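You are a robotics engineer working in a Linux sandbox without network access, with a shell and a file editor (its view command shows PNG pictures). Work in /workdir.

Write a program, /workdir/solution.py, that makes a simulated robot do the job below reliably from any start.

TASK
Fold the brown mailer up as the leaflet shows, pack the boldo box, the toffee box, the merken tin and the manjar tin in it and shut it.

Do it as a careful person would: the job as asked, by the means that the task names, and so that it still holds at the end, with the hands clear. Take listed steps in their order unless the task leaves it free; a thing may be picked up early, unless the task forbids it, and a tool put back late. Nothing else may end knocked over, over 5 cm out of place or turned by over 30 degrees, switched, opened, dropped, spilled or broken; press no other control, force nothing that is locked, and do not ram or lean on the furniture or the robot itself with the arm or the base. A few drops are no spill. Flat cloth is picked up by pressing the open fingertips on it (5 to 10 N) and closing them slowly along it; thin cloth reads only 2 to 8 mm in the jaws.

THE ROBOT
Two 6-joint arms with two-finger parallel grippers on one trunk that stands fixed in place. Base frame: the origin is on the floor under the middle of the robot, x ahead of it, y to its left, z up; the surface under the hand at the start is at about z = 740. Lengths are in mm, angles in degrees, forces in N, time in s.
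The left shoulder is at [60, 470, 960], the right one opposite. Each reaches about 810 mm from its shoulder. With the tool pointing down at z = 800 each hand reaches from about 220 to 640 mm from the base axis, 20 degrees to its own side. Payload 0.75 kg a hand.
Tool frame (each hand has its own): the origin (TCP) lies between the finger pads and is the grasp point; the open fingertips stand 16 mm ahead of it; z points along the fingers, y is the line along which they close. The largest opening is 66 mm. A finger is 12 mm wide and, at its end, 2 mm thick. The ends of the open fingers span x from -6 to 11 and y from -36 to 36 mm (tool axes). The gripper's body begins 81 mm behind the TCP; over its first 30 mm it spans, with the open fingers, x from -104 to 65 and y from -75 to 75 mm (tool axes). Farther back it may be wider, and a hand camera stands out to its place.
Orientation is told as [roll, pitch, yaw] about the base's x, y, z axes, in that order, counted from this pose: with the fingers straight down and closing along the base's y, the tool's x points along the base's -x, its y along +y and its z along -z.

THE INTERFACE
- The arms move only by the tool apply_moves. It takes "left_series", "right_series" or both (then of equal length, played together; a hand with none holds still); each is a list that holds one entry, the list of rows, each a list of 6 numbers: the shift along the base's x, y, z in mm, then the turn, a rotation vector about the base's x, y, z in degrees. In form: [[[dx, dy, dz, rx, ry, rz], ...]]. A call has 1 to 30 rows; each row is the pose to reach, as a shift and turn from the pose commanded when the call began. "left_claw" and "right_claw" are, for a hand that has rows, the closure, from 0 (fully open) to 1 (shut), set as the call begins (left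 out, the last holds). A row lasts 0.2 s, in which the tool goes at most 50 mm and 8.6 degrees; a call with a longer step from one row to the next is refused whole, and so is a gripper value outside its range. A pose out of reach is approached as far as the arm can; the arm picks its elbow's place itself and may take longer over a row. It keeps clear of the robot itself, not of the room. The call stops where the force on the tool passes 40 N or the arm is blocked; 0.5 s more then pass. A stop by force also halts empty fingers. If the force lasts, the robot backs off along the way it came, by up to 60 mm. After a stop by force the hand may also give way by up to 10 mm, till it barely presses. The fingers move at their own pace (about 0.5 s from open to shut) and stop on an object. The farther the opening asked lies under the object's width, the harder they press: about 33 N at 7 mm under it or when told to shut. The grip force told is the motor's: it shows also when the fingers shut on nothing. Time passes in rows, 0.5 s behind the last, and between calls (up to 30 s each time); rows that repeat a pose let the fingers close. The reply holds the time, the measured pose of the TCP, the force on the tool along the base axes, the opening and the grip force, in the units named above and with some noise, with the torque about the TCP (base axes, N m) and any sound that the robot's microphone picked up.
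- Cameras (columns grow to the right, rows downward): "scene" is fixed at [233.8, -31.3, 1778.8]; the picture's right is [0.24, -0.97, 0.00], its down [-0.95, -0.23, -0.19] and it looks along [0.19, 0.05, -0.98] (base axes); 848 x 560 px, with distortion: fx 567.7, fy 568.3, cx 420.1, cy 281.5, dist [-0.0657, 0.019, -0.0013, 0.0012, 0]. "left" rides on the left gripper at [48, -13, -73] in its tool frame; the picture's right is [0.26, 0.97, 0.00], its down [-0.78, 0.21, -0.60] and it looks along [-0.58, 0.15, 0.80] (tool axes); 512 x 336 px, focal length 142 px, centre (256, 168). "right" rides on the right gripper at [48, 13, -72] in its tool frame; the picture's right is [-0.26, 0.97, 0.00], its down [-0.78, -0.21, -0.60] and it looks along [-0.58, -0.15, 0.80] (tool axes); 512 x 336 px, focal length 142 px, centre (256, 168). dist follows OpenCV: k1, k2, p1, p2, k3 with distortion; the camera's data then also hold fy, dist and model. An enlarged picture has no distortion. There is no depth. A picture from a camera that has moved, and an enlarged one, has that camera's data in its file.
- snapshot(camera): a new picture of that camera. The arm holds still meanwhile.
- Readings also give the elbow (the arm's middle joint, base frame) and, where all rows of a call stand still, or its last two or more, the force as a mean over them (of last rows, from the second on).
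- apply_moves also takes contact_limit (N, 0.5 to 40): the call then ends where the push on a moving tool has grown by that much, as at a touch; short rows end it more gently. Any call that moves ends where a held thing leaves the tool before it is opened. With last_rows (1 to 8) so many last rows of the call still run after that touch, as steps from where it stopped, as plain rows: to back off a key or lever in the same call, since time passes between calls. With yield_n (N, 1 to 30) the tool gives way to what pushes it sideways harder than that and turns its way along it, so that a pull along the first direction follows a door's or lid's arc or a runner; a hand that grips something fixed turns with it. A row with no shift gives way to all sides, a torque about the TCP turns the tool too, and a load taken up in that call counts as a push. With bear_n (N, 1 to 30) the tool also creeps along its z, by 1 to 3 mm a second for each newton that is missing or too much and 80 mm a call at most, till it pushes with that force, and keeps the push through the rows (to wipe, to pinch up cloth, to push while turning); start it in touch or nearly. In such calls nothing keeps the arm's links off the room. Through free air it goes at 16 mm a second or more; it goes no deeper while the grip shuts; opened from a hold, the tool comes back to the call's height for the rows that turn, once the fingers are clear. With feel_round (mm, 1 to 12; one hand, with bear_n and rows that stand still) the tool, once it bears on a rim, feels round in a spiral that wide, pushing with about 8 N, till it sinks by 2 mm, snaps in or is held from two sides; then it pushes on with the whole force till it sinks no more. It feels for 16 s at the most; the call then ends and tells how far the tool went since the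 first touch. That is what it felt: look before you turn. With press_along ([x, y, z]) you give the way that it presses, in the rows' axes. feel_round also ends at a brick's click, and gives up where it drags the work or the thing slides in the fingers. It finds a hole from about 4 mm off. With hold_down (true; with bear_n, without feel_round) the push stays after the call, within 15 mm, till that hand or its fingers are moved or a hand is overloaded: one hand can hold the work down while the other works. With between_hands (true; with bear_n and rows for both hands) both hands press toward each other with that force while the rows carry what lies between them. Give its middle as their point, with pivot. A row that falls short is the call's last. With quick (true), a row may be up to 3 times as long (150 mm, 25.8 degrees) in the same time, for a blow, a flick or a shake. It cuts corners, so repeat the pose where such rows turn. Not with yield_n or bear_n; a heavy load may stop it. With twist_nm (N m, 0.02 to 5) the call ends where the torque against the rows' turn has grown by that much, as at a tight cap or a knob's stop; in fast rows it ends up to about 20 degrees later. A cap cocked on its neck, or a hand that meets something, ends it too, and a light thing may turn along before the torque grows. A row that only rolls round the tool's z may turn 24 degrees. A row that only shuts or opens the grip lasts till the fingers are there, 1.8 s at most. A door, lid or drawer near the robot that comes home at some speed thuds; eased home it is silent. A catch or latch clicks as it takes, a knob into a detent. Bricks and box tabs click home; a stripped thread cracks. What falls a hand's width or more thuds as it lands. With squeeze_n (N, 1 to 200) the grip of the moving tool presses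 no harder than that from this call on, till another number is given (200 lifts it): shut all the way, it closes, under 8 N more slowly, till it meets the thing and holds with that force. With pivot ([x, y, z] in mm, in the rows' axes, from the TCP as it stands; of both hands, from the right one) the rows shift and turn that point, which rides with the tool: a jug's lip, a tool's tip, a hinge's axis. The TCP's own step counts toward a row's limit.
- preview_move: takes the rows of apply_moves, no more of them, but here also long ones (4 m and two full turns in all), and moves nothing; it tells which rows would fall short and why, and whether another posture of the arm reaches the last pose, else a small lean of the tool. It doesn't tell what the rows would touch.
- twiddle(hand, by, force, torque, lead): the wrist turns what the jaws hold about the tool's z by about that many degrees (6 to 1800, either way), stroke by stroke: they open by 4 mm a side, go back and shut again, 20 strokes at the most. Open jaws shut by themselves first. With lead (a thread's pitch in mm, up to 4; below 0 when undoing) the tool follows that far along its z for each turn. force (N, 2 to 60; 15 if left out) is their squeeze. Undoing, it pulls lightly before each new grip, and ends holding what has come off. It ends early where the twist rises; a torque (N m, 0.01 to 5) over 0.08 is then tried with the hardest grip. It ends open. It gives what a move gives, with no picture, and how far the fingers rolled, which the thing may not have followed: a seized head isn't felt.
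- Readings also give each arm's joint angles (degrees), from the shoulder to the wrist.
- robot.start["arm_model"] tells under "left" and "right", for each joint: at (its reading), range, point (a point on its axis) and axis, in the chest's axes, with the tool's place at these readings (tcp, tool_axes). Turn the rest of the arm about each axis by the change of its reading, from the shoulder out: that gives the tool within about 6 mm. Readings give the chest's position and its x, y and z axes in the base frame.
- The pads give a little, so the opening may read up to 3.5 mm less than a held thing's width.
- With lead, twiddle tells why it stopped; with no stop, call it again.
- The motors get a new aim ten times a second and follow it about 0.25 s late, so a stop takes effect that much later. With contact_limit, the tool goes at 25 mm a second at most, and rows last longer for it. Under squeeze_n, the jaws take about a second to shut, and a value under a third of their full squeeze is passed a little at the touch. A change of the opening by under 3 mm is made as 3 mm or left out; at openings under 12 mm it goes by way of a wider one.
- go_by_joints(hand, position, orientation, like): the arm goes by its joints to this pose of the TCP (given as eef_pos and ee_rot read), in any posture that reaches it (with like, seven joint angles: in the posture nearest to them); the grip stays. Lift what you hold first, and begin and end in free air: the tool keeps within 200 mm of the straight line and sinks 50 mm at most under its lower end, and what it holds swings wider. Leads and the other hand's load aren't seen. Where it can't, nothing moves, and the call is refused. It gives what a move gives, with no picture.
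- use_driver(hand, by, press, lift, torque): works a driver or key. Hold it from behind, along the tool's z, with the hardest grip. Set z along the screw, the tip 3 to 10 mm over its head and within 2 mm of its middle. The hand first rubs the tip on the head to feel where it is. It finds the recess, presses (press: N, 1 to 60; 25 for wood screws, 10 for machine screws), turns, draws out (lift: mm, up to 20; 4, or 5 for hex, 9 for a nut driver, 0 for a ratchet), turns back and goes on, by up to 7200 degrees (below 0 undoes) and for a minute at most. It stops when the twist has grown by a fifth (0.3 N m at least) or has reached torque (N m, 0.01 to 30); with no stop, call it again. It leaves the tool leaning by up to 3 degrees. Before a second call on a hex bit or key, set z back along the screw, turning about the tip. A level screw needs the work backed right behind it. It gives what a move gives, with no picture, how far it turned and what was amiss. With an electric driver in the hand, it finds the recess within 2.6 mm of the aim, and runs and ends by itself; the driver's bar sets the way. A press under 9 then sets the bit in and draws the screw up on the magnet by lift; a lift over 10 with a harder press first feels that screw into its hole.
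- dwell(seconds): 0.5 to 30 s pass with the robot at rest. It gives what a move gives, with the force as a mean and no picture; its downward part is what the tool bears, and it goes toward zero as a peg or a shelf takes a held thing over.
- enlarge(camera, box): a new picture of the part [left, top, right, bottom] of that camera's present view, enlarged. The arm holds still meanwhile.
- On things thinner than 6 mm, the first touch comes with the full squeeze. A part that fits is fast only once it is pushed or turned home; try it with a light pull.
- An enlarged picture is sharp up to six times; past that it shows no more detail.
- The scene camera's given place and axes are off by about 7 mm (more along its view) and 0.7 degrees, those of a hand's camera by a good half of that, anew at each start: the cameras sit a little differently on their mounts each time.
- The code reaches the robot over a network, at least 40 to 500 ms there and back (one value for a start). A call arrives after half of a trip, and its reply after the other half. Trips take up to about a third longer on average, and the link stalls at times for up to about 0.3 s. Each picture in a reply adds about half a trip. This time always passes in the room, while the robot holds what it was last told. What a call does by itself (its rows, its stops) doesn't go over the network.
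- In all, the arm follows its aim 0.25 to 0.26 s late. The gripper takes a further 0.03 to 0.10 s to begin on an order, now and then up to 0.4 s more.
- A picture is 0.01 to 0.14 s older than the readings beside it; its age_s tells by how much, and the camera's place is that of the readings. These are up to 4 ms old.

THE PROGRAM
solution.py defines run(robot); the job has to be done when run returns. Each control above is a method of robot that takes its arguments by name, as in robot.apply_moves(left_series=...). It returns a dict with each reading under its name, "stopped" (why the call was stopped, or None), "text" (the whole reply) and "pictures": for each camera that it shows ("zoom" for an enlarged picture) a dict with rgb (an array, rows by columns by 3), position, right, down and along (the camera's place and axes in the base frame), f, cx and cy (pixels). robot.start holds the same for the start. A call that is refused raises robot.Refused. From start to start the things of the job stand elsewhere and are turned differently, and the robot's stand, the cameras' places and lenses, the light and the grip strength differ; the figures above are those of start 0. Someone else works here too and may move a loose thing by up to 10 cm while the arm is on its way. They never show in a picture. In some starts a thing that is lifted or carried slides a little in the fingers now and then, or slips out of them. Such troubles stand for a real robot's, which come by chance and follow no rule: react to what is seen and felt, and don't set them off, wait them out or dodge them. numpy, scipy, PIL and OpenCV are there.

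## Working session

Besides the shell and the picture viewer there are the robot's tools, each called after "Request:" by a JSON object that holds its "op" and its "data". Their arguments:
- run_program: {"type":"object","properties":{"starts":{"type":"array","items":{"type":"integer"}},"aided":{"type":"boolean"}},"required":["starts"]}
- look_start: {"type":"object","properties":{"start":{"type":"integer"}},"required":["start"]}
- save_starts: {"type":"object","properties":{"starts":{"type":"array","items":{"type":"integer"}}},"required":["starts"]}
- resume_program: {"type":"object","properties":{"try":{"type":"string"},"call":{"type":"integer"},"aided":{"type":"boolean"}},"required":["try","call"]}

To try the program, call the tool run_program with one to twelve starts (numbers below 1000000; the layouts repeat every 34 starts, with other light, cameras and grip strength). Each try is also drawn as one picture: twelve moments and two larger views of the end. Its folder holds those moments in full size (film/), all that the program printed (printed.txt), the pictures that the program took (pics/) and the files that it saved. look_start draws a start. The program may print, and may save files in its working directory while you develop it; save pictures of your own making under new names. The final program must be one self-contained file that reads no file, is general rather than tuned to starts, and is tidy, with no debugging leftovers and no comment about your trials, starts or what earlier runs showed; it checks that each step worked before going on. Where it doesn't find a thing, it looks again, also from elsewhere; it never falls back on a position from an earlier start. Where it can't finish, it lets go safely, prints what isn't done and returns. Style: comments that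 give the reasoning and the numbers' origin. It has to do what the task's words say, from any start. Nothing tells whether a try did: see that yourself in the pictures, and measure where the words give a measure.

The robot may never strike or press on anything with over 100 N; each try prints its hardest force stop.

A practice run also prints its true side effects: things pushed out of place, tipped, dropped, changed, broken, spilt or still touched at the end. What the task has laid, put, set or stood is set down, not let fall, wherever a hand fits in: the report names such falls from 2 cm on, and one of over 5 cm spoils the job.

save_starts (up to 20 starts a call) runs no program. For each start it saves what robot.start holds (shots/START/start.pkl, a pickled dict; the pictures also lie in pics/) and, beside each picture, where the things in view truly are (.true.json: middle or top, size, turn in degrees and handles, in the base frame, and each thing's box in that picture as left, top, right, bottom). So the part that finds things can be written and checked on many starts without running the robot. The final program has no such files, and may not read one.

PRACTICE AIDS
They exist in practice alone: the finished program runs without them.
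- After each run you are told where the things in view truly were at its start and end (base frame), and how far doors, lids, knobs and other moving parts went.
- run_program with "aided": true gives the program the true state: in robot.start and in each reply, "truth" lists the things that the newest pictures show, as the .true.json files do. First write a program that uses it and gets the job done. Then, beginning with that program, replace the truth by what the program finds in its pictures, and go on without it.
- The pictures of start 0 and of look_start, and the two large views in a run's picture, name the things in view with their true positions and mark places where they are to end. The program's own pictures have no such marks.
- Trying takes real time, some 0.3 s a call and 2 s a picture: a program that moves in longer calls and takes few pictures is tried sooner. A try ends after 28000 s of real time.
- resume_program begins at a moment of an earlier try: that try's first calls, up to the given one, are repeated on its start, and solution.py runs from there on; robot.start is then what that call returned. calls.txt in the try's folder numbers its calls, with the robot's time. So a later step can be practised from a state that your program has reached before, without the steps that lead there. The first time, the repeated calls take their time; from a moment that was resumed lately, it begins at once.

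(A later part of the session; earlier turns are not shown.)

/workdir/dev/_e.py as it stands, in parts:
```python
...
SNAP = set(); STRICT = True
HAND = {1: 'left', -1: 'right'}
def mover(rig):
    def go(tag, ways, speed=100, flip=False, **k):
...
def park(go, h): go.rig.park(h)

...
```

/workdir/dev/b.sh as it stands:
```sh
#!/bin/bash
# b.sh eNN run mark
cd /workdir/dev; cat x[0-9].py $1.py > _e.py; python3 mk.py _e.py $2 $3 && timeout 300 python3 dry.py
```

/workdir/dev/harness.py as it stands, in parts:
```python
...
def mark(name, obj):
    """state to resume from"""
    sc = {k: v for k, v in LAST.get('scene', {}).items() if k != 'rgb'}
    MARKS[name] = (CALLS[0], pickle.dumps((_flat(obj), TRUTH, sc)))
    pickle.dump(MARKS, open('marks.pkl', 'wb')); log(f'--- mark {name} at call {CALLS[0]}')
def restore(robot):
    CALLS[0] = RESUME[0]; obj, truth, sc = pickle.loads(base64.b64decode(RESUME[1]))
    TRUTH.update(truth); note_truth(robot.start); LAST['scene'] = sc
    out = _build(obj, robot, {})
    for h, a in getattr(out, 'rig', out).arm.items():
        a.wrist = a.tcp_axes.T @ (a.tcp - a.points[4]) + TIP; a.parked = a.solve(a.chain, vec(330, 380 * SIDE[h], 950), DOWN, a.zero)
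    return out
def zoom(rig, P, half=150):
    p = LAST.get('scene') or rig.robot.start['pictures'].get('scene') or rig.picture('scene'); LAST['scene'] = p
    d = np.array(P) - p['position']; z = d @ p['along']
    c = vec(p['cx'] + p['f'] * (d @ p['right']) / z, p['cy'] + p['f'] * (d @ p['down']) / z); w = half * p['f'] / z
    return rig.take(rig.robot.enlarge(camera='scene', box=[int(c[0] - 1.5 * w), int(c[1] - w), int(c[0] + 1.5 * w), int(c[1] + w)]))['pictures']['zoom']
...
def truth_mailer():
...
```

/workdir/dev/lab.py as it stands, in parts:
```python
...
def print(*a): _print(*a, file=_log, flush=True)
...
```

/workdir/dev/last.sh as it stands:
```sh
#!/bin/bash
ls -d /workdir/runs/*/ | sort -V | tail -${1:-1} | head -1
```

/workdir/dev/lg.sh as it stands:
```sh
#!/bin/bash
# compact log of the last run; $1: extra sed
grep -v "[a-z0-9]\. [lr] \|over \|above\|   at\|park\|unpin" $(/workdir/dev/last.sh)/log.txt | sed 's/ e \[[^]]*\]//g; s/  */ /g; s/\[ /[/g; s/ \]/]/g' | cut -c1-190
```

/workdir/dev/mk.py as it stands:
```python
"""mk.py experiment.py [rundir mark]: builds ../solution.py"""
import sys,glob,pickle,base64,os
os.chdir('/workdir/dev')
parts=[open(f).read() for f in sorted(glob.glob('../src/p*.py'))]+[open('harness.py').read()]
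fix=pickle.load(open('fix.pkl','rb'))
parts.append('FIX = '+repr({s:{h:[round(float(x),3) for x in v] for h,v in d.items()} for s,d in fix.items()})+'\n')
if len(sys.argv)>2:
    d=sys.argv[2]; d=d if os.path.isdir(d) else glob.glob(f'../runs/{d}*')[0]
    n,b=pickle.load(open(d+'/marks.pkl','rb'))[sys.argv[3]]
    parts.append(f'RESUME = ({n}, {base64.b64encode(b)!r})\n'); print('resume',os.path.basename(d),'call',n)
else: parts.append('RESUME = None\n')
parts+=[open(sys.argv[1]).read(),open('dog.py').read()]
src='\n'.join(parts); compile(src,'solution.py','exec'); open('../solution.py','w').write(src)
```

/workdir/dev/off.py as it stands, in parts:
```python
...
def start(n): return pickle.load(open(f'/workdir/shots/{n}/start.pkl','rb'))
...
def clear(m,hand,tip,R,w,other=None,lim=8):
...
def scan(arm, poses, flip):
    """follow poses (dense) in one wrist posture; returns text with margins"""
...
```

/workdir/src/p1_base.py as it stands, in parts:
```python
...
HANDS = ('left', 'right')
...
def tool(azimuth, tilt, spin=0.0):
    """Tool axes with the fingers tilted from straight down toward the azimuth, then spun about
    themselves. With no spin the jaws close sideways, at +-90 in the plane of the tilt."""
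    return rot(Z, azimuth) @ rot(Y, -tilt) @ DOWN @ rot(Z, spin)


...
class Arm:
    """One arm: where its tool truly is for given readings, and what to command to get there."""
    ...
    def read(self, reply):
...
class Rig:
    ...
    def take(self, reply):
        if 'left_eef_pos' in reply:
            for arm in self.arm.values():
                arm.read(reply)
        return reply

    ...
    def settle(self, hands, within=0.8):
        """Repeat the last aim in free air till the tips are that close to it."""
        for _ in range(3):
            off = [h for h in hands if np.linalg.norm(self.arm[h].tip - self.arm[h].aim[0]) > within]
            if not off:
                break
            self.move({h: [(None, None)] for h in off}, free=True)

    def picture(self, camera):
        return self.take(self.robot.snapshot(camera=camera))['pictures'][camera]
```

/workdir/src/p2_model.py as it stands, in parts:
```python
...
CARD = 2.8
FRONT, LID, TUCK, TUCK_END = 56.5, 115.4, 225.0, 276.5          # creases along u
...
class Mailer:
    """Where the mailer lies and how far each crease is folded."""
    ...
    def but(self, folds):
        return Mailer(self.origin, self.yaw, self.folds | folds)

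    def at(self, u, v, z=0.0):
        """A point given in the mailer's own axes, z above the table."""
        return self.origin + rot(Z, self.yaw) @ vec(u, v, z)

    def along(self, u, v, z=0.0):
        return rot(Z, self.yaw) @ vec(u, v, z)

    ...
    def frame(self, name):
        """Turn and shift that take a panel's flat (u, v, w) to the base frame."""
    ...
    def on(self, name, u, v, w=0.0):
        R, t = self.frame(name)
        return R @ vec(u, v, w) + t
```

```bash
cd /workdir; dev/lg.sh | tail -75; ls $(dev/last.sh)/pics | tail -8
```

```text
 toffee box [-12. 3. 14.] -1.0 0
[418] down l [203. 308.3 15.1] F [-12 5 3] w66 | [402. -1.] 0.0 0 f=89 b=89 Lfear=90 Lbear=90 Lout=90 Ltop=84 Lin=96 Rfear=90 Rbear=90 Rout=90 Rtop=80 Rin=99
[422] grip l [206.3 308.1 18.5] F [24 -9 0] w40 | [402. -1.] 0.0 0 f=89 b=89 Lfear=90 Lbear=90 Lout=90 Ltop=84 Lin=96 Rfear=90 Rbear=90 Rout=90 Rtop=80 Rin=99
[423] lift l [201.3 307.7 98.9] F [1 -1 -7] w40 | [402. -1.] 0.0 0 f=89 b=89 Lfear=90 Lbear=90 Lout=90 Ltop=84 Lin=96 Rfear=90 Rbear=90 Rout=90 Rtop=80 Rin=99
[429] set l [1. 53.9 21.5] F [2 -2 10] w40 | [403. -2.] 0.0 0 f=89 b=89 Lfear=90 Lbear=90 Lout=90 Ltop=84 Lin=96 Rfear=90 Rbear=90 Rout=90 Rtop=80 Rin=99
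[430] open l [3.3 47.4 20.4] F [1 0 -7] w46 | [401. 3.] -1.0 0 f=89 b=89 Lfear=90 Lbear=90 Lout=90 Ltop=84 Lin=95 Rfear=90 Rbear=90 Rout=90 Rtop=80 Rin=99
[431] up l [-29.9 235.8 98.5] F [9 -8 -4] w46 | [401. 3.] -1.0 0 f=89 b=89 Lfear=90 Lbear=90 Lout=90 Ltop=84 Lin=95 Rfear=90 Rbear=90 Rout=90 Rtop=80 Rin=99
 boldo box [-3. 54. 18.] -1.0 0
[440] down r [65.3 -246.2 17.1] F [-7 -5 5] w66 | [401. 3.] -1.0 0 f=89 b=89 Lfear=90 Lbear=90 Lout=90 Ltop=84 Lin=95 Rfear=90 Rbear=90 Rout=90 Rtop=80 Rin=99
[444] grip r [66.8 -246.3 18.8] F [6 3 7] w49 | [401. 3.] -1.0 0 f=89 b=89 Lfear=90 Lbear=90 Lout=90 Ltop=84 Lin=95 Rfear=90 Rbear=90 Rout=90 Rtop=80 Rin=99
[445] lift r [63.6 -245.1 99.2] F [1 0 -9] w49 | [401. 3.] -1.0 0 f=89 b=89 Lfear=90 Lbear=90 Lout=90 Ltop=84 Lin=95 Rfear=90 Rbear=90 Rout=90 Rtop=80 Rin=99
[451] set r [25. -46.6 22.1] F [-2 -3 11] w49 | [402. 3.] -1.0 0 f=89 b=89 Lfear=90 Lbear=90 Lout=90 Ltop=84 Lin=95 Rfear=90 Rbear=90 Rout=90 Rtop=80 Rin=99
[452] open r [28. -40.8 23.7] F [0 -1 -4] w54 | [400. -1.] 0.0 0 f=89 b=89 Lfear=90 Lbear=90 Lout=90 Ltop=84 Lin=95 Rfear=90 Rbear=90 Rout=90 Rtop=81 Rin=99
[453] up r [-27.4 -233.8 98.8] F [6 8 -4] w54 | [400. -1.] 0.0 0 f=89 b=89 Lfear=90 Lbear=90 Lout=90 Ltop=84 Lin=95 Rfear=90 Rbear=90 Rout=90 Rtop=81 Rin=99
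 manjar tin [24.8 -46.6 18.] 151.0 0
[460] down r [39.3 -309.4 16.7] F [1 1 4] w66 | [400. -1.] 0.0 0 f=89 b=89 Lfear=90 Lbear=90 Lout=90 Ltop=84 Lin=95 Rfear=90 Rbear=90 Rout=90 Rtop=81 Rin=99
[464] grip r [41.3 -309.6 19.3] F [-1 -1 -7] w40 | [400. -1.] 0.0 0 f=89 b=89 Lfear=90 Lbear=90 Lout=90 Ltop=84 Lin=95 Rfear=90 Rbear=90 Rout=90 Rtop=81 Rin=99
[465] lift r [40.7 -308.9 101.1] F [1 0 -7] w40 | [400. -1.] 0.0 0 f=89 b=89 Lfear=90 Lbear=90 Lout=90 Ltop=84 Lin=95 Rfear=90 Rbear=90 Rout=90 Rtop=81 Rin=99
[471] set r [-28.8 -49.9 18.8] F [-8 -11 8] w40 | [400. -1.] 0.0 0 f=89 b=89 Lfear=90 Lbear=90 Lout=90 Ltop=84 Lin=95 Rfear=90 Rbear=90 Rout=90 Rtop=81 Rin=99
[472] open r [-26.4 -45.4 20.8] F [-1 -2 -5] w46 | [400. -2.] 0.0 0 f=89 b=89 Lfear=90 Lbear=90 Lout=90 Ltop=84 Lin=95 Rfear=90 Rbear=90 Rout=90 Rtop=81 Rin=98
[473] up r [-24.3 -239.9 102.7] F [10 8 -4] w46 | [400. -2.] 0.0 0 f=89 b=89 Lfear=90 Lbear=90 Lout=90 Ltop=84 Lin=95 Rfear=90 Rbear=90 Rout=90 Rtop=81 Rin=98
 merken tin [-28. -49. 18.] -7.0 0
--- mark packed at call 477
[481] down r [59.2 -33.8 184.] F [-18 -16 -4] w36 | [400. -2.] 0.0 0 f=89 b=89 Lfear=90 Lbear=90 Lout=90 Ltop=84 Lin=95 Rfear=90 Rbear=90 Rout=90 Rtop=81 Rin=98
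[485] grip r [58.5 -35. 184.7] F [-16 -16 1] w2 | [402. -2.] 0.0 0 f=89 b=89 Lfear=90 Lbear=90 Lout=90 Ltop=84 Lin=95 Rfear=90 Rbear=90 Rout=90 Rtop=81 Rin=98
[486] grip r [58.4 -35.5 184.5] F [13 11 16] w2 | [402. -2.] 0.0 0 f=89 b=89 Lfear=90 Lbear=90 Lout=90 Ltop=84 Lin=95 Rfear=90 Rbear=90 Rout=90 Rtop=81 Rin=98
[490] near l [73.2 130.6 121.6] F [3 -1 3] w0 | [402. -2.] 0.0 0 f=89 b=89 Lfear=90 Lbear=90 Lout=90 Ltop=84 Lin=95 Rfear=90 Rbear=90 Rout=90 Rtop=81 Rin=98
[491] wing45 l [45.8 129.4 123.3] F [16 -4 -1] w0 | [402. -2.] 0.0 0 f=89 b=90 Lfear=90 Lbear=90 Lout=90 Ltop=84 Lin=95 Lwing=23 Rfear=90 Rbear=90 Rout=90 Rtop=81 Rin=98
[492] wing90 l [28.3 103.5 122.7] F [12 -2 -8] w0 | [402. -2.] 0.0 0 f=89 b=90 Lfear=90 Lbear=90 Lout=90 Ltop=84 Lin=95 Lwing=75 Rfear=90 Rbear=90 Rout=90 Rtop=81 Rin=98
[493] wing145 l [32.5 64.6 119.9] F [-9 9 5] w0 | [402. -2.] 0.0 0 f=89 b=90 Lfear=90 Lbear=90 Lout=90 Ltop=84 Lin=95 Lwing=143 Rfear=90 Rbear=90 Rout=90 Rtop=81 Rin=98
[496] held l [34.6 63.2 120.2] F [-3 2 2] w0 | [402. -2.] 0.0 0 f=90 b=90 Lfear=90 Lbear=90 Lout=90 Ltop=84 Lin=95 Lwing=146 Rfear=90 Rbear=90 Rout=90 Rtop=81 Rin=98
[497] back l [25.7 110.7 121.7] F [-10 3 3] w0 | [402. -2.] 0.0 0 f=90 b=90 Lfear=90 Lbear=90 Lout=90 Ltop=84 Lin=95 Lwing=87 Rfear=90 Rbear=90 Rout=90 Rtop=81 Rin=98
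[498] out l [28.7 198.3 169.5] F [11 -3 -6] w0 | [402. -2.] 0.0 0 f=90 b=90 Lfear=90 Lbear=90 Lout=90 Ltop=84 Lin=95 Lwing=87 Rfear=90 Rbear=90 Rout=90 Rtop=81 Rin=98
[500] letgo r [55.4 -36.9 187.3] F [-5 -5 -7] w2 | [405. 1.] 0.0 2 f=90 b=90 Lfear=90 Lbear=90 Lout=90 Ltop=84 Lin=95 Lwing=87 Rfear=90 Rbear=90 Rout=90 Rtop=81 Rin=98
[502] letgo r [56.6 -35.3 189.6] F [-18 -16 -4] w36 | [405. 1.] 0.0 0 f=90 b=90 Lfear=90 Lbear=90 Lout=90 Ltop=84 Lin=95 Lwing=87 Rfear=90 Rbear=90 Rout=90 Rtop=81 Rin=98
[504] letgo r [57.7 -171.1 208.5] F [16 10 2] w36 | [405. 1.] 0.0 0 f=90 b=89 Lfear=90 Lbear=90 Lout=90 Ltop=84 Lin=95 Lwing=87 Rfear=90 Rbear=90 Rout=90 Rtop=81 Rin=98
--- mark w1 at call 507
[511] down l [63.7 37.5 184.8] F [-17 16 -5] w36 | [405. 1.] 0.0 0 f=90 b=90 Lfear=90 Lbear=90 Lout=90 Ltop=84 Lin=95 Lwing=87 Rfear=90 Rbear=90 Rout=90 Rtop=81 Rin=98
[514] grip l [58.5 35.3 184.2] F [-11 11 0] w2 | [405. 1.] 0.0 0 f=90 b=90 Lfear=90 Lbear=90 Lout=90 Ltop=84 Lin=95 Lwing=87 Rfear=90 Rbear=90 Rout=90 Rtop=81 Rin=98
[515] grip l [58.9 35.3 184.] F [8 -6 14] w2 | [405. 1.] 0.0 0 f=90 b=90 Lfear=90 Lbear=90 Lout=90 Ltop=84 Lin=95 Lwing=87 Rfear=90 Rbear=90 Rout=90 Rtop=81 Rin=98
[519] near r [69.7 -131.4 119.7] F [2 -1 4] w0 | [405. 1.] 0.0 0 f=90 b=89 Lfear=90 Lbear=90 Lout=90 Ltop=84 Lin=95 Lwing=87 Rfear=90 Rbear=90 Rout=90 Rtop=81 Rin=98
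[520] wing45 r [46.7 -130.2 123.6] F [15 2 -2] w0 | [405. 1.] 0.0 0 f=90 b=89 Lfear=90 Lbear=90 Lout=90 Ltop=84 Lin=95 Lwing=87 Rfear=90 Rbear=90 Rout=90 Rtop=81 Rin=98 Rwing=21
[521] wing90 r [27.5 -102.9 122.5] F [13 2 -8] w0 | [405. 1.] 0.0 0 f=90 b=90 Lfear=90 Lbear=90 Lout=90 Ltop=84 Lin=95 Lwing=87 Rfear=90 Rbear=90 Rout=90 Rtop=81 Rin=98 Rwing=78
[522] wing145 r [33.9 -63.8 123.1] F [-8 -8 5] w0 | [405. 1.] 0.0 0 f=90 b=90 Lfear=90 Lbear=90 Lout=90 Ltop=84 Lin=95 Lwing=87 Rfear=90 Rbear=90 Rout=90 Rtop=81 Rin=98 Rwing=147
[525] held r [35.9 -62.4 122.4] F [-2 -1 2] w0 | [405. 1.] 0.0 0 f=90 b=90 Lfear=90 Lbear=90 Lout=90 Ltop=84 Lin=95 Lwing=87 Rfear=90 Rbear=90 Rout=90 Rtop=81 Rin=98 Rwing=150
[526] back r [27.5 -110.3 123.3] F [-10 -4 4] w0 | [405. 1.] 0.0 0 f=90 b=90 Lfear=90 Lbear=90 Lout=90 Ltop=84 Lin=95 Lwing=87 Rfear=90 Rbear=90 Rout=90 Rtop=81 Rin=98 Rwing=90
[527] out r [29.4 -199.4 168.6] F [11 3 -6] w0 | [405. 1.] 0.0 0 f=90 b=90 Lfear=90 Lbear=90 Lout=90 Ltop=84 Lin=95 Lwing=87 Rfear=90 Rbear=90 Rout=90 Rtop=81 Rin=98 Rwing=90
--- mark w2 at call 528
[529] tuck30 l [41.4 36. 181.9] F [7 -10 7] w2 | [410. -1.] -1.0 0 f=90 b=90 lid=5 tuck=21 Lfear=90 Lbear=90 Lout=90 Ltop=84 Lin=95 Lwing=87 Rfear=90 Rbear=90 Rout=90 Rtop=81 Rin=98 Rwing=90
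[530] tuck70 l [37.1 35.4 174.7] F [1 -2 11] w2 | [410. -1.] -1.0 0 f=90 b=90 lid=3 tuck=65 Lfear=90 Lbear=90 Lout=90 Ltop=84 Lin=95 Lwing=87 Rfear=90 Rbear=90 Rout=90 Rtop=81 Rin=98 Rwing=9
[531] tuck105 l [37. 34.5 166.5] F [-6 7 13] w2 | [410. -1.] -1.0 0 f=90 b=90 lid=3 tuck=101 Lfear=90 Lbear=90 Lout=90 Ltop=84 Lin=95 Lwing=87 Rfear=90 Rbear=90 Rout=90 Rtop=81 Rin=98 Rwing=
[534] held l [37.8 34.1 166.4] F [-3 4 10] w2 | [410. -1.] -1.0 0 f=90 b=90 lid=3 tuck=101 Lfear=90 Lbear=90 Lout=90 Ltop=84 Lin=95 Lwing=87 Rfear=90 Rbear=90 Rout=90 Rtop=81 Rin=98 Rwing=90
[536] lid l [10.3 33.8 163.4] F [5 -8 0] w2 | [410. -1.] -1.0 0 f=90 b=91 lid=15 tuck=84 Lfear=90 Lbear=90 Lout=90 Ltop=84 Lin=95 Lwing=87 Rfear=90 Rbear=90 Rout=90 Rtop=81 Rin=98 Rwing=90
[538] lid l [-16.3 34.3 152.8] F [3 -11 0] w2 | [410. -1.] -1.0 0 f=90 b=91 lid=30 tuck=65 Lfear=90 Lbear=90 Lout=90 Ltop=84 Lin=95 Lwing=87 Rfear=90 Rbear=90 Rout=90 Rtop=81 Rin=98 Rwing=90
[540] lid l [-36.6 33.1 137.7] F [4 -10 0] w2 | [409. 1.] -1.0 0 f=90 b=91 lid=44 tuck=47 Lfear=90 Lbear=90 Lout=90 Ltop=84 Lin=95 Lwing=88 Rfear=90 Rbear=90 Rout=90 Rtop=81 Rin=98 Rwing=90
[542] back l [-8.4 34.2 161.7] F [-1 3 0] w2 | [410. 1.] 0.0 0 f=90 b=91 lid=26 tuck=49 Lfear=90 Lbear=90 Lout=90 Ltop=84 Lin=95 Lwing=87 Rfear=90 Rbear=90 Rout=90 Rtop=81 Rin=98 Rwing=90
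[544] letgo l [-4.9 34.6 164.3] F [2 -7 -4] w2 | [409. 1.] -1.0 0 f=90 b=91 lid=23 tuck=51 Lfear=90 Lbear=90 Lout=90 Ltop=84 Lin=95 Lwing=87 Rfear=90 Rbear=90 Rout=90 Rtop=81 Rin=98 Rwing=90
[546] letgo l [-5. 33. 165.5] F [0 -3 -7] w36 | [409. 1.] -1.0 0 f=90 b=91 lid=23 tuck=51 Lfear=90 Lbear=90 Lout=90 Ltop=84 Lin=95 Lwing=87 Rfear=90 Rbear=90 Rout=90 Rtop=81 Rin=98 Rwing=90
[548] letgo l [-58. 176.3 178.2] F [3 -8 -7] w36 | [409. 1.] -1.0 0 f=90 b=91 lid=23 tuck=51 Lfear=90 Lbear=90 Lout=90 Ltop=84 Lin=95 Lwing=87 Rfear=90 Rbear=90 Rout=90 Rtop=81 Rin=98 Rwing=
[550] up l [92.3 486.8 470.4] F [0 0 -6] w36 | [409. 1.] -1.0 0 f=90 b=91 lid=23 tuck=51 Lfear=90 Lbear=90 Lout=90 Ltop=84 Lin=95 Lwing=87 Rfear=90 Rbear=90 Rout=90 Rtop=81 Rin=98 Rwing=90
--- mark tuck at call 551
[560] touch l [-32.6 19.8 118.2] F [3 -2 7] w43 | [409. 1.] -1.0 0 f=90 b=91 lid=50 tuck=62 Lfear=90 Lbear=90 Lout=90 Ltop=84 Lin=95 Lwing=88 Rfear=90 Rbear=90 Rout=90 Rtop=81 Rin=98 Rwing=9
[562] bend l [-32.9 20.3 114.4] F [11 -14 0] w36 | [409. 0.] 0.0 0 f=90 b=91 lid=54 tuck=67 Lfear=90 Lbear=90 Lout=90 Ltop=84 Lin=95 Lwing=88 Rfear=90 Rbear=90 Rout=90 Rtop=81 Rin=98 Rwing=9
[564] bend l [-36.3 19.3 113.6] F [4 -7 -2] w32 | [413. 0.] -1.0 0 f=90 b=91 lid=55 tuck=71 Lfear=90 Lbear=90 Lout=90 Ltop=84 Lin=95 Lwing=88 Rfear=90 Rbear=90 Rout=90 Rtop=81 Rin=98 Rwing=9
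[566] bend l [-39.6 20.3 111.9] F [8 -13 -1] w28 | [420. -1.] -3.0 0 f=90 b=91 lid=56 tuck=72 Lfear=90 Lbear=90 Lout=90 Ltop=84 Lin=95 Lwing=88 Rfear=90 Rbear=90 Rout=90 Rtop=81 Rin=98 Rwing
--- mark bent at call 566
[568] enter l [-46.4 20.2 97.1] F [7 -13 -1] w28 | [420. -1.] -3.0 0 f=90 b=91 lid=65 tuck=72 Lfear=90 Lbear=90 Lout=90 Ltop=84 Lin=95 Lwing=88 Rfear=90 Rbear=90 Rout=90 Rtop=81 Rin=98 Rwing
[570] enter l [-50.9 19.9 83.8] F [0 -4 6] w28 | [420. -1.] -3.0 0 f=90 b=91 lid=72 tuck=72 Lfear=90 Lbear=90 Lout=90 Ltop=84 Lin=95 Lwing=88 Rfear=90 Rbear=90 Rout=90 Rtop=81 Rin=98 Rwing=9
[572] enter l [-54.9 20.7 71.2] F [1 -2 4] w28 | [421. -1.] -3.0 0 f=90 b=91 lid=79 tuck=68 Lfear=90 Lbear=90 Lout=90 Ltop=84 Lin=95 Lwing=89 Rfear=90 Rbear=90 Rout=90 Rtop=81 Rin=98 Rwing=9
[574] widen l [-57.8 21.4 64.6] F [1 0 5] w45 | [421. -1.] -3.0 0 f=90 b=91 lid=79 tuck=64 Lfear=90 Lbear=90 Lout=90 Ltop=84 Lin=95 Lwing=89 Rfear=90 Rbear=90 Rout=90 Rtop=81 Rin=98 Rwing=90
[576] press l [-59.6 20.1 52.3] F [-3 2 19] w45 | [422. -1.] -3.0 0 f=91 b=91 lid=86 tuck=56 Lfear=90 Lbear=90 Lout=90 Ltop=84 Lin=95 Lwing=89 Rfear=90 Rbear=90 Rout=90 Rtop=81 Rin=98 Rwing=
[579] held l [-59.6 20.6 51.8] F [-2 3 18] w46 | [422. -2.] -3.0 0 f=91 b=91 lid=86 tuck=56 Lfear=90 Lbear=90 Lout=90 Ltop=84 Lin=95 Lwing=89 Rfear=90 Rbear=90 Rout=90 Rtop=81 Rin=98 Rwing=9
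[580] up l [-60.4 21.8 117.2] F [0 -1 -7] w45 | [422. -2.] -3.0 0 f=91 b=91 lid=56 tuck=58 Lfear=90 Lbear=90 Lout=90 Ltop=84 Lin=95 Lwing=88 Rfear=90 Rbear=90 Rout=90 Rtop=81 Rin=98 Rwing=90
[582] up l [47.4 433.5 285.3] F [10 -2 0] w45 | [422. -2.] -3.0 0 f=91 b=91 lid=54 tuck=58 Lfear=90 Lbear=90 Lout=90 Ltop=84 Lin=95 Lwing=88 Rfear=90 Rbear=90 Rout=90 Rtop=81 Rin=98 Rwing=90
--- mark shut at call 583
638_scene.json
638_scene.png
641_scene.json
641_scene.png
645_scene.json
645_scene.png
646_zoom.json
646_zoom.png
```

```bash
cd /workdir; cat dev/mont.py; ls runs/081_start23/pics/*.png | tail -22
```

```text
"""montage of a run's pictures: mont.py rundir pattern cols width [first last]"""
import sys,glob,cv2,numpy as np,os
d,pat,cols,w=sys.argv[1],sys.argv[2],int(sys.argv[3]),int(sys.argv[4])
fs=sorted(f for p in pat.split(',') for f in glob.glob(f'{d}/{p}.png'))
if len(sys.argv)>5: fs=fs[int(sys.argv[5]):int(sys.argv[6]) if len(sys.argv)>6 else None]
h=w*2//3; ims=[]
for f in fs:
    im=cv2.imread(f); k=min(w/im.shape[1],h/im.shape[0]); im=cv2.resize(im,None,fx=k,fy=k,interpolation=cv2.INTER_AREA if k<1 else cv2.INTER_CUBIC)
    im=(255*(im/255.)**0.8).astype(np.uint8)
    o=np.zeros((h,w,3),np.uint8); o[:im.shape[0],:im.shape[1]]=im[:h,:w]
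    cv2.putText(o,os.path.basename(f)[:-4],(3,14),0,0.5,(0,255,255),1); ims.append(o)
while len(ims)%cols: ims.append(ims[0]*0)
cv2.imwrite('/workdir/tmp/v.png',np.vstack([np.hstack(ims[i:i+cols]) for i in range(0,len(ims),cols)]))
runs/081_start23/pics/587_scene.png
runs/081_start23/pics/596_scene.png
runs/081_start23/pics/598_scene.png
runs/081_start23/pics/600_scene.png
runs/081_start23/pics/602_scene.png
runs/081_start23/pics/606_scene.png
runs/081_start23/pics/608_scene.png
runs/081_start23/pics/610_scene.png
runs/081_start23/pics/613_scene.png
runs/081_start23/pics/614_zoom.png
runs/081_start23/pics/622_scene.png
runs/081_start23/pics/624_scene.png
runs/081_start23/pics/626_scene.png
runs/081_start23/pics/628_scene.png
runs/081_start23/pics/630_scene.png
runs/081_start23/pics/632_scene.png
runs/081_start23/pics/634_scene.png
runs/081_start23/pics/636_scene.png
runs/081_start23/pics/638_scene.png
runs/081_start23/pics/641_scene.png
runs/081_start23/pics/645_scene.png
runs/081_start23/pics/646_zoom.png
```

View /workdir/runs/081_start23/film.png

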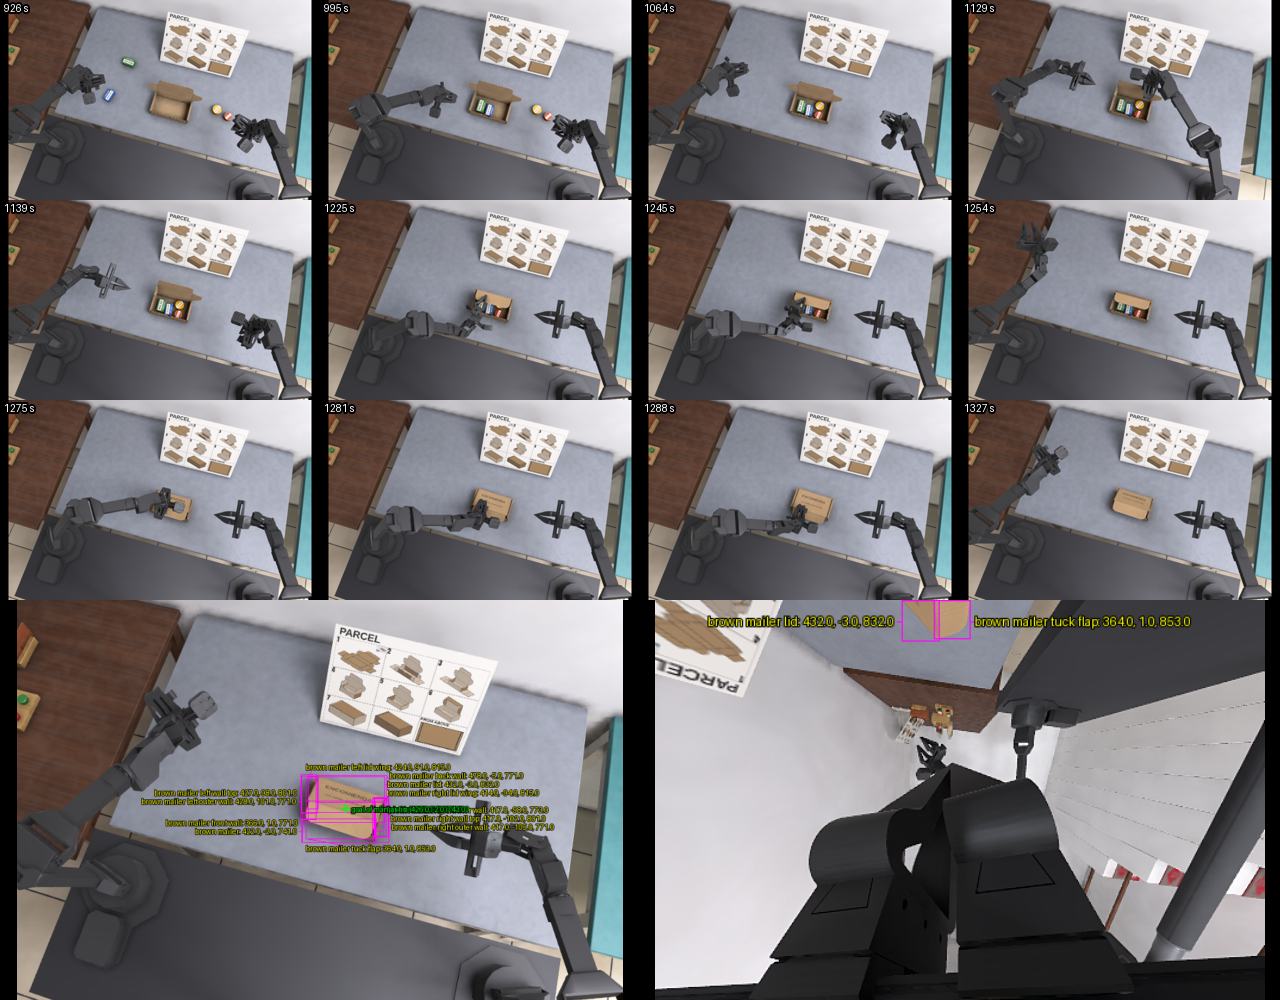

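```bash
cd /workdir/dev
cat >> x6.py <<'E'
def shut(rig, go, s, r=32, v=18, F=9, deep=112):
    m = truth_mailer(); h, o = HAND[s], HAND[-s]; arm, stop = rig.arm[h], rig.arm[o]; l0, t0 = m.folds['lid'], m.folds['tuck']; back = m.along(1, 0)
    Rs = tool(m.yaw + 90 * s, 25, 0); S = m.at(FRONT + 1.4 + 11, 0, 42)
    go('over', {o: [(S + 25 * back + 110 * Z + m.along(0, -50 * s), Rs), (S + 12 * back, Rs)]}, 150, claw={o: 1}, free=[o], squeeze_n=200); rig.settle([o])
    go('stop', {o: [(S, Rs)]}, 30)
    def pose(l, t, f=0, off=0):
        k = m.but({'lid': l, 'tuck': t}); n = -k.frame('tuck')[0][:, 2]; x = (l + t - 75) / 100
        R = tool(m.yaw - s * np.interp(x, (0, 1), (90, 55)), np.interp(x, (0, 1), (35, 55)), 0)
        return (k.on('tuck', TUCK + r, -s * v, -CARD / 2) + n * (7 * abs(n @ R[:, 0]) + 2 * abs(n @ R[:, 1]) + off), R, -f * n)
    def both(steps):
        way = [pose(*k) for k in steps]
        return {h: way, o: [(S, Rs, -max(0, p[2] @ back) * back) for p in way]}
    go('over', {h: [pose(l0, t0, 0, 70), pose(l0, t0, 0, 10)]}, 150, claw={h: 1}, free=[h]); rig.settle([h])
    go('lid', both([(l0 + x * (48 - l0), t0 + x * 10, 3 * x) for x in np.linspace(0, 1, 5)]), 40)
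    go('bend', both([(49, t0 + 20, 4), (50, 85, 6)]), 30)
    go('bend', both([(51, 100, F), (53, deep, F)]), 30)
    mark('bent', rig)
    go('enter', both([(62, deep - 2, F)]), 30)
    go('enter', both([(70, deep - 7, F)]), 30)
    go('loose', {h: [(arm.tip, None), (arm.tip - 20 * back + 10 * Z, None)], o: [(stop.tip, None), (stop.tip + 8 * back, None)]}, 30)
    go('away', {o: [(stop.tip + 20 * back + 110 * Z + m.along(0, -80 * s), None)]}, 100); park(go, o)
    m = truth_mailer(); R = tool(m.yaw - 90 * s, 25, 0)
    def top(l, f=0, up=0): return (m.but({'lid': l}).on('lid', TUCK - 14, 0, -CARD / 2) + (3 + up) * Z, R, -f * Z)
    go('up', {h: [(arm.aim[0] + 50 * Z, R), top(65, 0, 20)]}, 80)
    go('press', {h: [top(70), top(80, 5), top(90, 8), top(90, 15)]}, 30)
    rig.take(rig.robot.dwell(seconds=30)); go('held', {h: [top(90, 15)]})
    go('up', {h: [top(90), top(90, 0, 70)]}, 60)
E
cat > e35.py <<'E'
LIMIT = 900
@guarded
def run(robot):
    rig = restore(robot); go = mover(rig); m = truth_mailer()
    SNAP.update(['stop', 'lid', 'bend', 'enter', 'loose', 'press', 'held'])
    shut(rig, go, -1); park(go, 'right'); go('up', {'left': [(None, None)]}); rig.picture('scene'); mark('shut', rig); zoom(rig, m.at(0, 0, 60), 150)
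    rig.take(rig.robot.dwell(seconds=30)); rig.picture('scene'); go('up', {'left': [(None, None)]})
E
sed -i 's/| cut -c1-190/| sed "s\/[LR][fb]ear=\\(89\\|90\\) \/\/g; s\/[LR]out=\\(89\\|90\\) \/\/g" | cut -c1-190/' lg.sh; cat lg.sh
WATCH=back,outer,top,front ./b.sh e35 081 tuck
```

```text
#!/bin/bash
# compact log of the last run; $1: extra sed
grep -v "[a-z0-9]\. [lr] \|over \|above\|   at\|park\|unpin" $(/workdir/dev/last.sh)/log.txt | sed 's/ e \[[^]]*\]//g; s/  */ /g; s/\[ /[/g; s/ \]/]/g' | sed "s/[LR][fb]ear=\(89\|90\) //g; s/[LR]out=\(89\|90\) //g" | cut -c1-190
resume 081_start23 call 551
EXC e
    rows = self.plan(ways, speed)
  File "solution.py", line 244, in plan
    raise Failed(f'the {h} hand cannot reach {np.round(pose[0])}')
sol.Failed: the right hand cannot reach [365.  20. 835.]

    raise Failed(f'the {h} hand cannot reach {np.round(pose[0])}')
sol.Failed: the right hand cannot reach [365.  20. 835.]


['over', 'lid', 'bend']
554 over l {'fing-/back': -8}
555 stop l {'fing-/back': -2}
560 lid l {'fing-/back': -2}
560 lid r {'hands': 18}
562 bend l {'fing-/back': -2}
```

```bash
cd /workdir/dev; cat off.py; cat _t.py | head -30
```

```text
import pickle, glob, numpy as np
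exec(''.join(open(f).read() for f in sorted(glob.glob('/workdir/src/p*.py'))))
exec(open('/workdir/dev/x0.py').read())
np.set_printoptions(precision=1, suppress=True, linewidth=200)
def start(n): return pickle.load(open(f'/workdir/shots/{n}/start.pkl','rb'))
def track(arm, poses, q=None, n=12):
    """joints along straight legs; returns list of q or None"""
    q = arm.q if q is None else q; out=[]
    p0,R0 = arm.true(q)[:2]
    for p1,R1 in poses:
        w = rvec(R1@R0.T)
        for k in range(1,n+1):
            q2 = arm.solve(arm.true, p0+(p1-p0)*k/n, rot(w,k/n)@R0, q)
            if q2 is None: out.append(None); return out
            q=q2
        out.append(q); p0,R0=p1,R1
    return out
def boxpts(x0,x1,y0,y1,d0,d1,n=5):
    g=np.array(np.meshgrid(*[np.linspace(0,1,n)]*3)).reshape(3,-1).T; g=g[((g==0)|(g==1)).any(1)]
    return np.array([x0,y0,-d0])+g*[x1-x0,y1-y0,d0-d1]
def hull(w,hand):
    P={}
    for nm,s in (('fing+',1),('fing-',-1)):
        pts=[]
        for d in (0,4,8,13,19,26,34,42,51,60,74,88):
            hx=np.interp(d,[0,60,68,88],[7,30,30,20]); t=np.interp(d,[0,58,88],[2,27,25])
            pts+=[(x,s*(w/2+y),-d) for x in np.linspace(-hx,hx,5) for y in (0,t/2,t)]
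        P[nm]=np.array(pts)
    P['rail']=np.vstack([boxpts(-32,24,y,y+38,88,111,4) for y in (-76,-38,0,38)])
    P['motor']=boxpts(-35,20,-22,22,111,150,4); P['wrist']=boxpts(-28,28,-32,32,150,230)
    P['d405']=np.array([(x,y,-d) for x0,d0,x1,d1 in((-104,110,-55,128),(-107,135,-70,150),(-55,128,-35,135)) for k in np.linspace(0,1,5) for x,d in [(x0+k*(x1-x0),d0+k*(d1-d0))] for y in np.linspace(-24,24,4)])
    c=-13*SIDE[hand]; P['cube']=boxpts(36,63,c-13,c+13,84,108,3)
    return P
def polydist(P,poly):
    a=poly; b=np.roll(poly,-1,0); e=b-a; d=P[:,None]-a
    t=np.clip((d*e).sum(2)/np.maximum((e*e).sum(1),1e-9),0,1); dist=np.linalg.norm(d-t[...,None]*e,axis=2).min(1)
    cr=((a[:,1]>P[:,None,1])!=(b[:,1]>P[:,None,1]))&(P[:,None,0]<a[:,0]+(P[:,None,1]-a[:,1])*e[:,0]/np.where(e[:,1]==0,1e-9,e[:,1]))
    return np.where(cr.sum(1)%2==1,0,dist),np.where(cr.sum(1)%2==1,dist,0)
def clear(m,hand,tip,R,w,other=None,lim=8):
    out=[]; H={k:tip+p@R.T for k,p in hull(w,hand).items()}
    for k,P in H.items():
        z=P[:,2].min()-740
        if z<lim: out.append(f'{k}/table {z:.0f}')
        pl=np.maximum(P[:,0]-164,P[:,2]-828).min()
        if pl<lim: out.append(f'{k}/plate {pl:.0f}')
        for n in PANELS:
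            Q,t=m.frame(n); L=(P-t)@Q; o,i=polydist(L[:,:2],PANELS[n][3]); d=np.hypot(o,L[:,2]).min()-1.4
            ins=o==0
            if ins.any() and L[ins,2].min()<0<L[ins,2].max(): d=-min(-L[ins,2].min(),L[ins,2].max(),i[np.abs(L[:,2])<12].max(initial=0))-1.4
            if d<lim and (t+Q@vec(*PANELS[n][3].mean(0),0))[2]>743: out.append(f'{k}/{n} {d:.0f}')
    if other:
        O=np.vstack([other[1]+p@other[2].T for p in hull(other[3],other[0]).values()]); A=np.vstack(list(H.values()))
        from scipy.spatial import cKDTree; out.append(f'hands {cKDTree(O).query(A)[0].min():.0f}')
    return ', '.join(out)
def ik(arm,tip,R):
    """all postures: both wrist flips, wrapped"""
    q0=arm.solve(arm.true,tip-215*R[:,2]-215*Z,DOWN,arm.q); out=[]
    if q0 is None: return []
    for q4 in (0,60,-60,120,-120):
        for q5 in (50,-40):
            for q6 in (-100,0,100):
                q=arm.solve(arm.true,tip,R,np.r_[q0[:3],q4,q5,q6])
                if q is not None:
                    q=(q+180)%360-180
                    if not any(np.abs(q-p).max()<8 for p in out): out.append(q)
        if len(out)>1: break
    return [np.round(q).astype(int) for q in sorted(out,key=lambda q:-q[4])]
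def scan(arm, poses, flip):
    """follow poses (dense) in one wrist posture; returns text with margins"""
    k=len(poses)//2; qs=[q for q in ik(arm,*poses[k]) if (q[4]<0)==flip and q[2]>0]
    if not qs: return 'no ik'
    out={}
    for seq in (range(k,len(poses)),range(k,-1,-1)):
        q=qs[0].astype(float)
        for i in seq:
            q=arm.solve(arm.true,*poses[i],q)
            if q is None: return f'lost at {i}'
            out[i]=q
    Q=np.array([out[i] for i in range(len(poses))]); mg=np.minimum(Q-arm.range[:,0],arm.range[:,1]-Q).min(0)
    return f'{"ok " if mg.min()>4 and np.abs(Q[:,4]).min()>12 else "BAD"} margin {mg.min():.0f}(q{mg.argmin()+1}) |q5|>{np.abs(Q[:,4]).min():.0f} q3>{Q[:,2].min():.0f}'
def sp(m,e,tau,v,r,th,back=0,spin=-90,s=1):
    a = cross(m.along(e, 0), Z); H = m.at(e * FRONT, s * v, 1.4); R0 = rot(m.along(1, 0), -s * tau) @ tool(m.yaw, 0, spin * s)
    T = rot(a, th - 90); return (H + T @ (r * Z - back * R0[:, 2]), T @ R0)
def ep(m,e,tau,rad,z,al,back=0,spin=-90,s=1,wall=88):
    """pinch on an ear, folded by al about its crease"""
    nm='back' if e>0 else 'front'; k=m.but({nm:wall}); Q,t=k.frame(nm)
    up=Q@vec(e,0,0); P=k.on(nm,e*(FRONT+z),s*EAR); out=m.along(0,s)
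    R0=rot(cross(m.along(e,0),Z),wall-90)@rot(m.along(1,0),-s*tau)@tool(m.yaw,0,spin*s); T=rot(up*e*s,al)
    return P+T@(rad*out-back*R0[:,2]),T@R0
exec(open('off.py').read()); exec(open('x5.py').read()); exec(open('x6.py').read())
S=start(23); a=Arm('left',S); s=1
def pose(m,al,tilt,az,spin,back=0,rad=37):
    name='left wing'; k = m.but({name: al}); Q, t = k.frame(name); n = -Q[:, 2]
    R = tool(m.yaw - s * (90 + np.interp(al, (0, 140), az)), tilt, spin * s)
    return (k.on(name, 178, s * (WING + rad), -CARD / 2) + n * (7 * abs(n @ R[:, 0]) + 2 * abs(n @ R[:, 1])) - back * R[:, 2], R)
m=Mailer((400,0,740),0,{'back':89,'front':89})
for tilt in (45,60,80):
  for az in ((25,-20),(10,-10)):
   for spin in (90,-90,0,180):
    P=[pose(m,0,tilt,az,spin,b) for b in (70,35)]+[pose(m,t,tilt,az,spin) for t in range(0,146,10)]
    r=[scan(a,P,f) for f in (False,True)]
    if any(x.startswith('ok') for x in r): print(tilt,az,spin,r,'|',clear(m.but({'left wing':140}),'left',*P[-1],0,lim=10),'|',clear(m,'left',*P[2],0,lim=10))
```

```bash
cd /workdir/dev; cat > _t.py <<'E'
exec(open('off.py').read())
S=start(23); a=Arm('right',S); s=-1
def pose(m,l,t,az,tilt,spin,off=0):
    k = m.but({'lid': l, 'tuck': t}); n = -k.frame('tuck')[0][:, 2]; x = (l + t - 75) / 100
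    R = tool(m.yaw - s * np.interp(x, (0, 1), az), np.interp(x, (0, 1), tilt), spin)
    return (k.on('tuck', TUCK + 32, -s * 18, -CARD / 2) + n * (7 * abs(n @ R[:, 0]) + 2 * abs(n @ R[:, 1]) + off), R)
path=[(23,51),(30,54),(40,58),(48,61),(49,71),(50,85),(51,100),(53,112),(62,110),(70,105)]
for X0,Y0 in ((410,0),(390,-30)):
 m=Mailer((X0,Y0,740),0,{'back':90,'front':90,'left wing':88,'right wing':88}|{f'{h} {k}':90 for h in HANDS for k in ('outer','top','inner','front ear','back ear')})
 for az in ((90,60),(70,60),(60,60),(30,20),(0,0),(60,30)):
  for tilt in ((35,55),(55,62),(55,72),(10,35),(20,40)):
    P=[pose(m,*k,az,tilt,0) for k in path]
    r=[scan(a,P,f) for f in (False,True)]
    if any(x.startswith('ok') for x in r): print(X0,az,tilt,[x for x in r if x.startswith('ok')],'|',*[clear(m.but({'lid':path[i][0],'tuck':path[i][1]}),'right',*P[i],0,lim=0.5)+'|' for i in (0,5,9)])
E
timeout 600 python3 _t.py
```

```text
410 (90, 60) (55, 62) ['ok  margin 34(q2) |q5|>24 q3>90'] | fing+/tuck -0| fing-/tuck -0| fing+/front -0, fing-/front 0, fing-/tuck -0, rail/lid -7|
410 (90, 60) (55, 72) ['ok  margin 29(q2) |q5|>29 q3>90'] | fing+/tuck -0| fing-/tuck -0, rail/lid -0| fing+/front -1, fing-/front -1, fing-/tuck -0, rail/lid -7|
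410 (90, 60) (10, 35) ['ok  margin 22(q2) |q5|>16 q3>39'] | fing+/tuck -0| fing-/tuck -0| fing-/lid -5, fing-/tuck -4|
410 (70, 60) (55, 62) ['ok  margin 34(q2) |q5|>14 q3>99'] | fing+/tuck -0| fing-/tuck -0| fing+/front -0, fing-/front 0, fing-/tuck -0, rail/lid -7|
410 (70, 60) (55, 72) ['ok  margin 29(q2) |q5|>15 q3>99'] | fing+/tuck -0| fing-/tuck -0| fing+/front -1, fing-/front -1, fing-/tuck -0, rail/lid -7|
410 (70, 60) (10, 35) ['ok  margin 24(q2) |q5|>16 q3>43'] | fing+/tuck -0| fing-/tuck -0| fing-/lid -5, fing-/tuck -4|
410 (60, 60) (10, 35) ['ok  margin 24(q2) |q5|>16 q3>43'] | fing+/tuck -0, fing-/tuck 0| fing-/tuck -0| fing-/lid -5, fing-/tuck -4|
410 (30, 20) (35, 55) ['ok  margin 29(q2) |q5|>35 q3>78', 'ok  margin 21(q4) |q5|>35 q3>78'] | fing+/tuck -0, fing-/tuck 0| fing-/tuck -0| fing-/tuck -0|
410 (30, 20) (55, 62) ['ok  margin 27(q2) |q5|>29 q3>95', 'ok  margin 27(q2) |q5|>30 q3>95'] | fing+/tuck -1, fing-/tuck 0| fing-/tuck -0| fing+/front -0, fing-/front -0, fing-/tuck -0|
410 (30, 20) (55, 72) ['ok  margin 23(q2) |q5|>29 q3>95', 'ok  margin 23(q2) |q5|>30 q3>95'] | fing+/tuck -1, fing-/tuck 0| fing-/tuck -0| fing+/front -0, fing-/front -0, fing-/tuck -0|
410 (30, 20) (10, 35) ['ok  margin 23(q2) |q5|>39 q3>41'] | fing+/tuck -0, fing-/tuck 0| fing-/tuck -0| fing-/tuck -0|
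410 (30, 20) (20, 40) ['ok  margin 31(q2) |q5|>37 q3>59', 'ok  margin 6(q4) |q5|>37 q3>59'] | fing+/tuck -0, fing-/tuck 0| fing-/tuck -0| fing-/tuck -0|
410 (0, 0) (35, 55) ['ok  margin 21(q2) |q5|>59 q3>60', 'ok  margin 21(q2) |q5|>59 q3>60'] | fing+/tuck -0, fing-/tuck -0| fing+/tuck -0, fing-/tuck -0| fing+/tuck -0, fing-/tuck -0|
410 (0, 0) (55, 62) ['ok  margin 19(q2) |q5|>63 q3>72', 'ok  margin 19(q2) |q5|>63 q3>72'] | fing+/tuck -0, fing-/tuck -0| fing+/tuck -0, fing-/tuck -0| fing+/front -0, fing+/tuck -0, fing-/front -0, fing-/tuck -0|
410 (0, 0) (55, 72) ['ok  margin 15(q2) |q5|>63 q3>72', 'ok  margin 15(q2) |q5|>63 q3>72'] | fing+/tuck -0, fing-/tuck -0| fing+/tuck -0, fing-/tuck -0| fing+/tuck -0, fing-/tuck -0|
410 (0, 0) (10, 35) ['ok  margin 18(q2) |q5|>56 q3>31'] | fing+/tuck -0, fing-/tuck -0| fing+/tuck -0, fing-/tuck -0| fing+/tuck -0, fing-/tuck -0|
410 (0, 0) (20, 40) ['ok  margin 24(q2) |q5|>56 q3>46', 'ok  margin 13(q4) |q5|>56 q3>46'] | fing+/tuck -0, fing-/tuck -0| fing+/tuck -0, fing-/tuck -0| fing+/tuck -0, fing-/tuck -0|
410 (60, 30) (35, 55) ['ok  margin 32(q2) |q5|>15 q3>82'] | fing+/tuck -0, fing-/tuck 0| fing-/tuck -0| fing-/front 0, fing-/tuck -0|
410 (60, 30) (10, 35) ['ok  margin 24(q2) |q5|>30 q3>43'] | fing+/tuck -0, fing-/tuck 0| fing-/tuck -0| fing-/tuck -0|
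410 (60, 30) (20, 40) ['ok  margin 34(q2) |q5|>28 q3>62'] | fing+/tuck -0, fing-/tuck 0| fing-/tuck -0| fing-/tuck -0|
390 (90, 60) (35, 55) ['ok  margin 28(q4) |q5|>13 q3>86'] | fing+/tuck -0| fing-/tuck -0| fing+/front 0, fing-/front 0, fing-/tuck -0, rail/lid -0|
390 (90, 60) (55, 62) ['ok  margin 37(q2) |q5|>27 q3>100'] | fing+/tuck -0| fing-/tuck -0| fing+/front -0, fing-/front 0, fing-/tuck -0, rail/lid -7|
390 (90, 60) (55, 72) ['ok  margin 32(q2) |q5|>32 q3>100'] | fing+/tuck -0| fing-/tuck -0, rail/lid -0| fing+/front -1, fing-/front -1, fing-/tuck -0, rail/lid -7|
390 (70, 60) (55, 62) ['ok  margin 37(q2) |q5|>16 q3>108'] | fing+/tuck -0| fing-/tuck -0| fing+/front -0, fing-/front 0, fing-/tuck -0, rail/lid -7|
390 (70, 60) (55, 72) ['ok  margin 32(q2) |q5|>16 q3>108'] | fing+/tuck -0| fing-/tuck -0| fing+/front -1, fing-/front -1, fing-/tuck -0, rail/lid -7|
390 (30, 20) (35, 55) ['ok  margin 34(q2) |q5|>33 q3>89', 'ok  margin 23(q4) |q5|>33 q3>89'] | fing+/tuck -0, fing-/tuck 0| fing-/tuck -0| fing-/tuck -0|
390 (30, 20) (55, 62) ['ok  margin 31(q2) |q5|>29 q3>104', 'ok  margin 31(q2) |q5|>29 q3>104'] | fing+/tuck -1, fing-/tuck 0| fing-/tuck -0| fing+/front -0, fing-/front -0, fing-/tuck -0|
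390 (30, 20) (55, 72) ['ok  margin 24(q6) |q5|>29 q3>104', 'ok  margin 26(q2) |q5|>29 q3>104'] | fing+/tuck -1, fing-/tuck 0| fing-/tuck -0| fing+/front -0, fing-/front -0, fing-/tuck -0|
390 (30, 20) (10, 35) ['ok  margin 33(q2) |q5|>36 q3>60'] | fing+/tuck -0, fing-/tuck 0| fing-/tuck -0| fing-/tuck -0|
390 (30, 20) (20, 40) ['ok  margin 36(q2) |q5|>35 q3>73', 'ok  margin 6(q4) |q5|>35 q3>73'] | fing+/tuck -0, fing-/tuck 0| fing-/tuck -0| fing-/tuck -0|
390 (0, 0) (35, 55) ['ok  margin 27(q2) |q5|>57 q3>74', 'ok  margin 27(q2) |q5|>57 q3>74'] | fing+/tuck -0, fing-/tuck -0| fing+/tuck -0, fing-/tuck -0| fing+/tuck -0, fing-/tuck -0|
390 (0, 0) (55, 62) ['ok  margin 24(q2) |q5|>62 q3>84', 'ok  margin 24(q2) |q5|>62 q3>84'] | fing+/tuck -0, fing-/tuck -0| fing+/tuck -0, fing-/tuck -0| fing+/front -0, fing+/tuck -0, fing-/front -0, fing-/tuck -0|
390 (0, 0) (55, 72) ['ok  margin 19(q2) |q5|>62 q3>84', 'ok  margin 19(q2) |q5|>62 q3>84'] | fing+/tuck -0, fing-/tuck -0| fing+/tuck -0, fing-/tuck -0| fing+/tuck -0, fing-/tuck -0|
390 (0, 0) (10, 35) ['ok  margin 30(q2) |q5|>52 q3>54'] | fing+/tuck -0, fing-/tuck -0| fing+/tuck -0, fing-/tuck -0| fing+/tuck -0, fing-/tuck -0|
390 (0, 0) (20, 40) ['ok  margin 30(q2) |q5|>53 q3>63', 'ok  margin 14(q4) |q5|>53 q3>63'] | fing+/tuck -0, fing-/tuck -0| fing+/tuck -0, fing-/tuck -0| fing+/tuck -0, fing-/tuck -0|
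390 (60, 30) (35, 55) ['ok  margin 36(q2) |q5|>13 q3>93'] | fing+/tuck -0, fing-/tuck 0| fing-/tuck -0| fing-/front 0, fing-/tuck -0|
390 (60, 30) (10, 35) ['ok  margin 34(q2) |q5|>27 q3>61'] | fing+/tuck -0, fing-/tuck 0| fing-/tuck -0| fing-/tuck -0|
390 (60, 30) (20, 40) ['ok  margin 39(q2) |q5|>26 q3>76'] | fing+/tuck -0, fing-/tuck 0| fing-/tuck -0| fing-/tuck -0|
```

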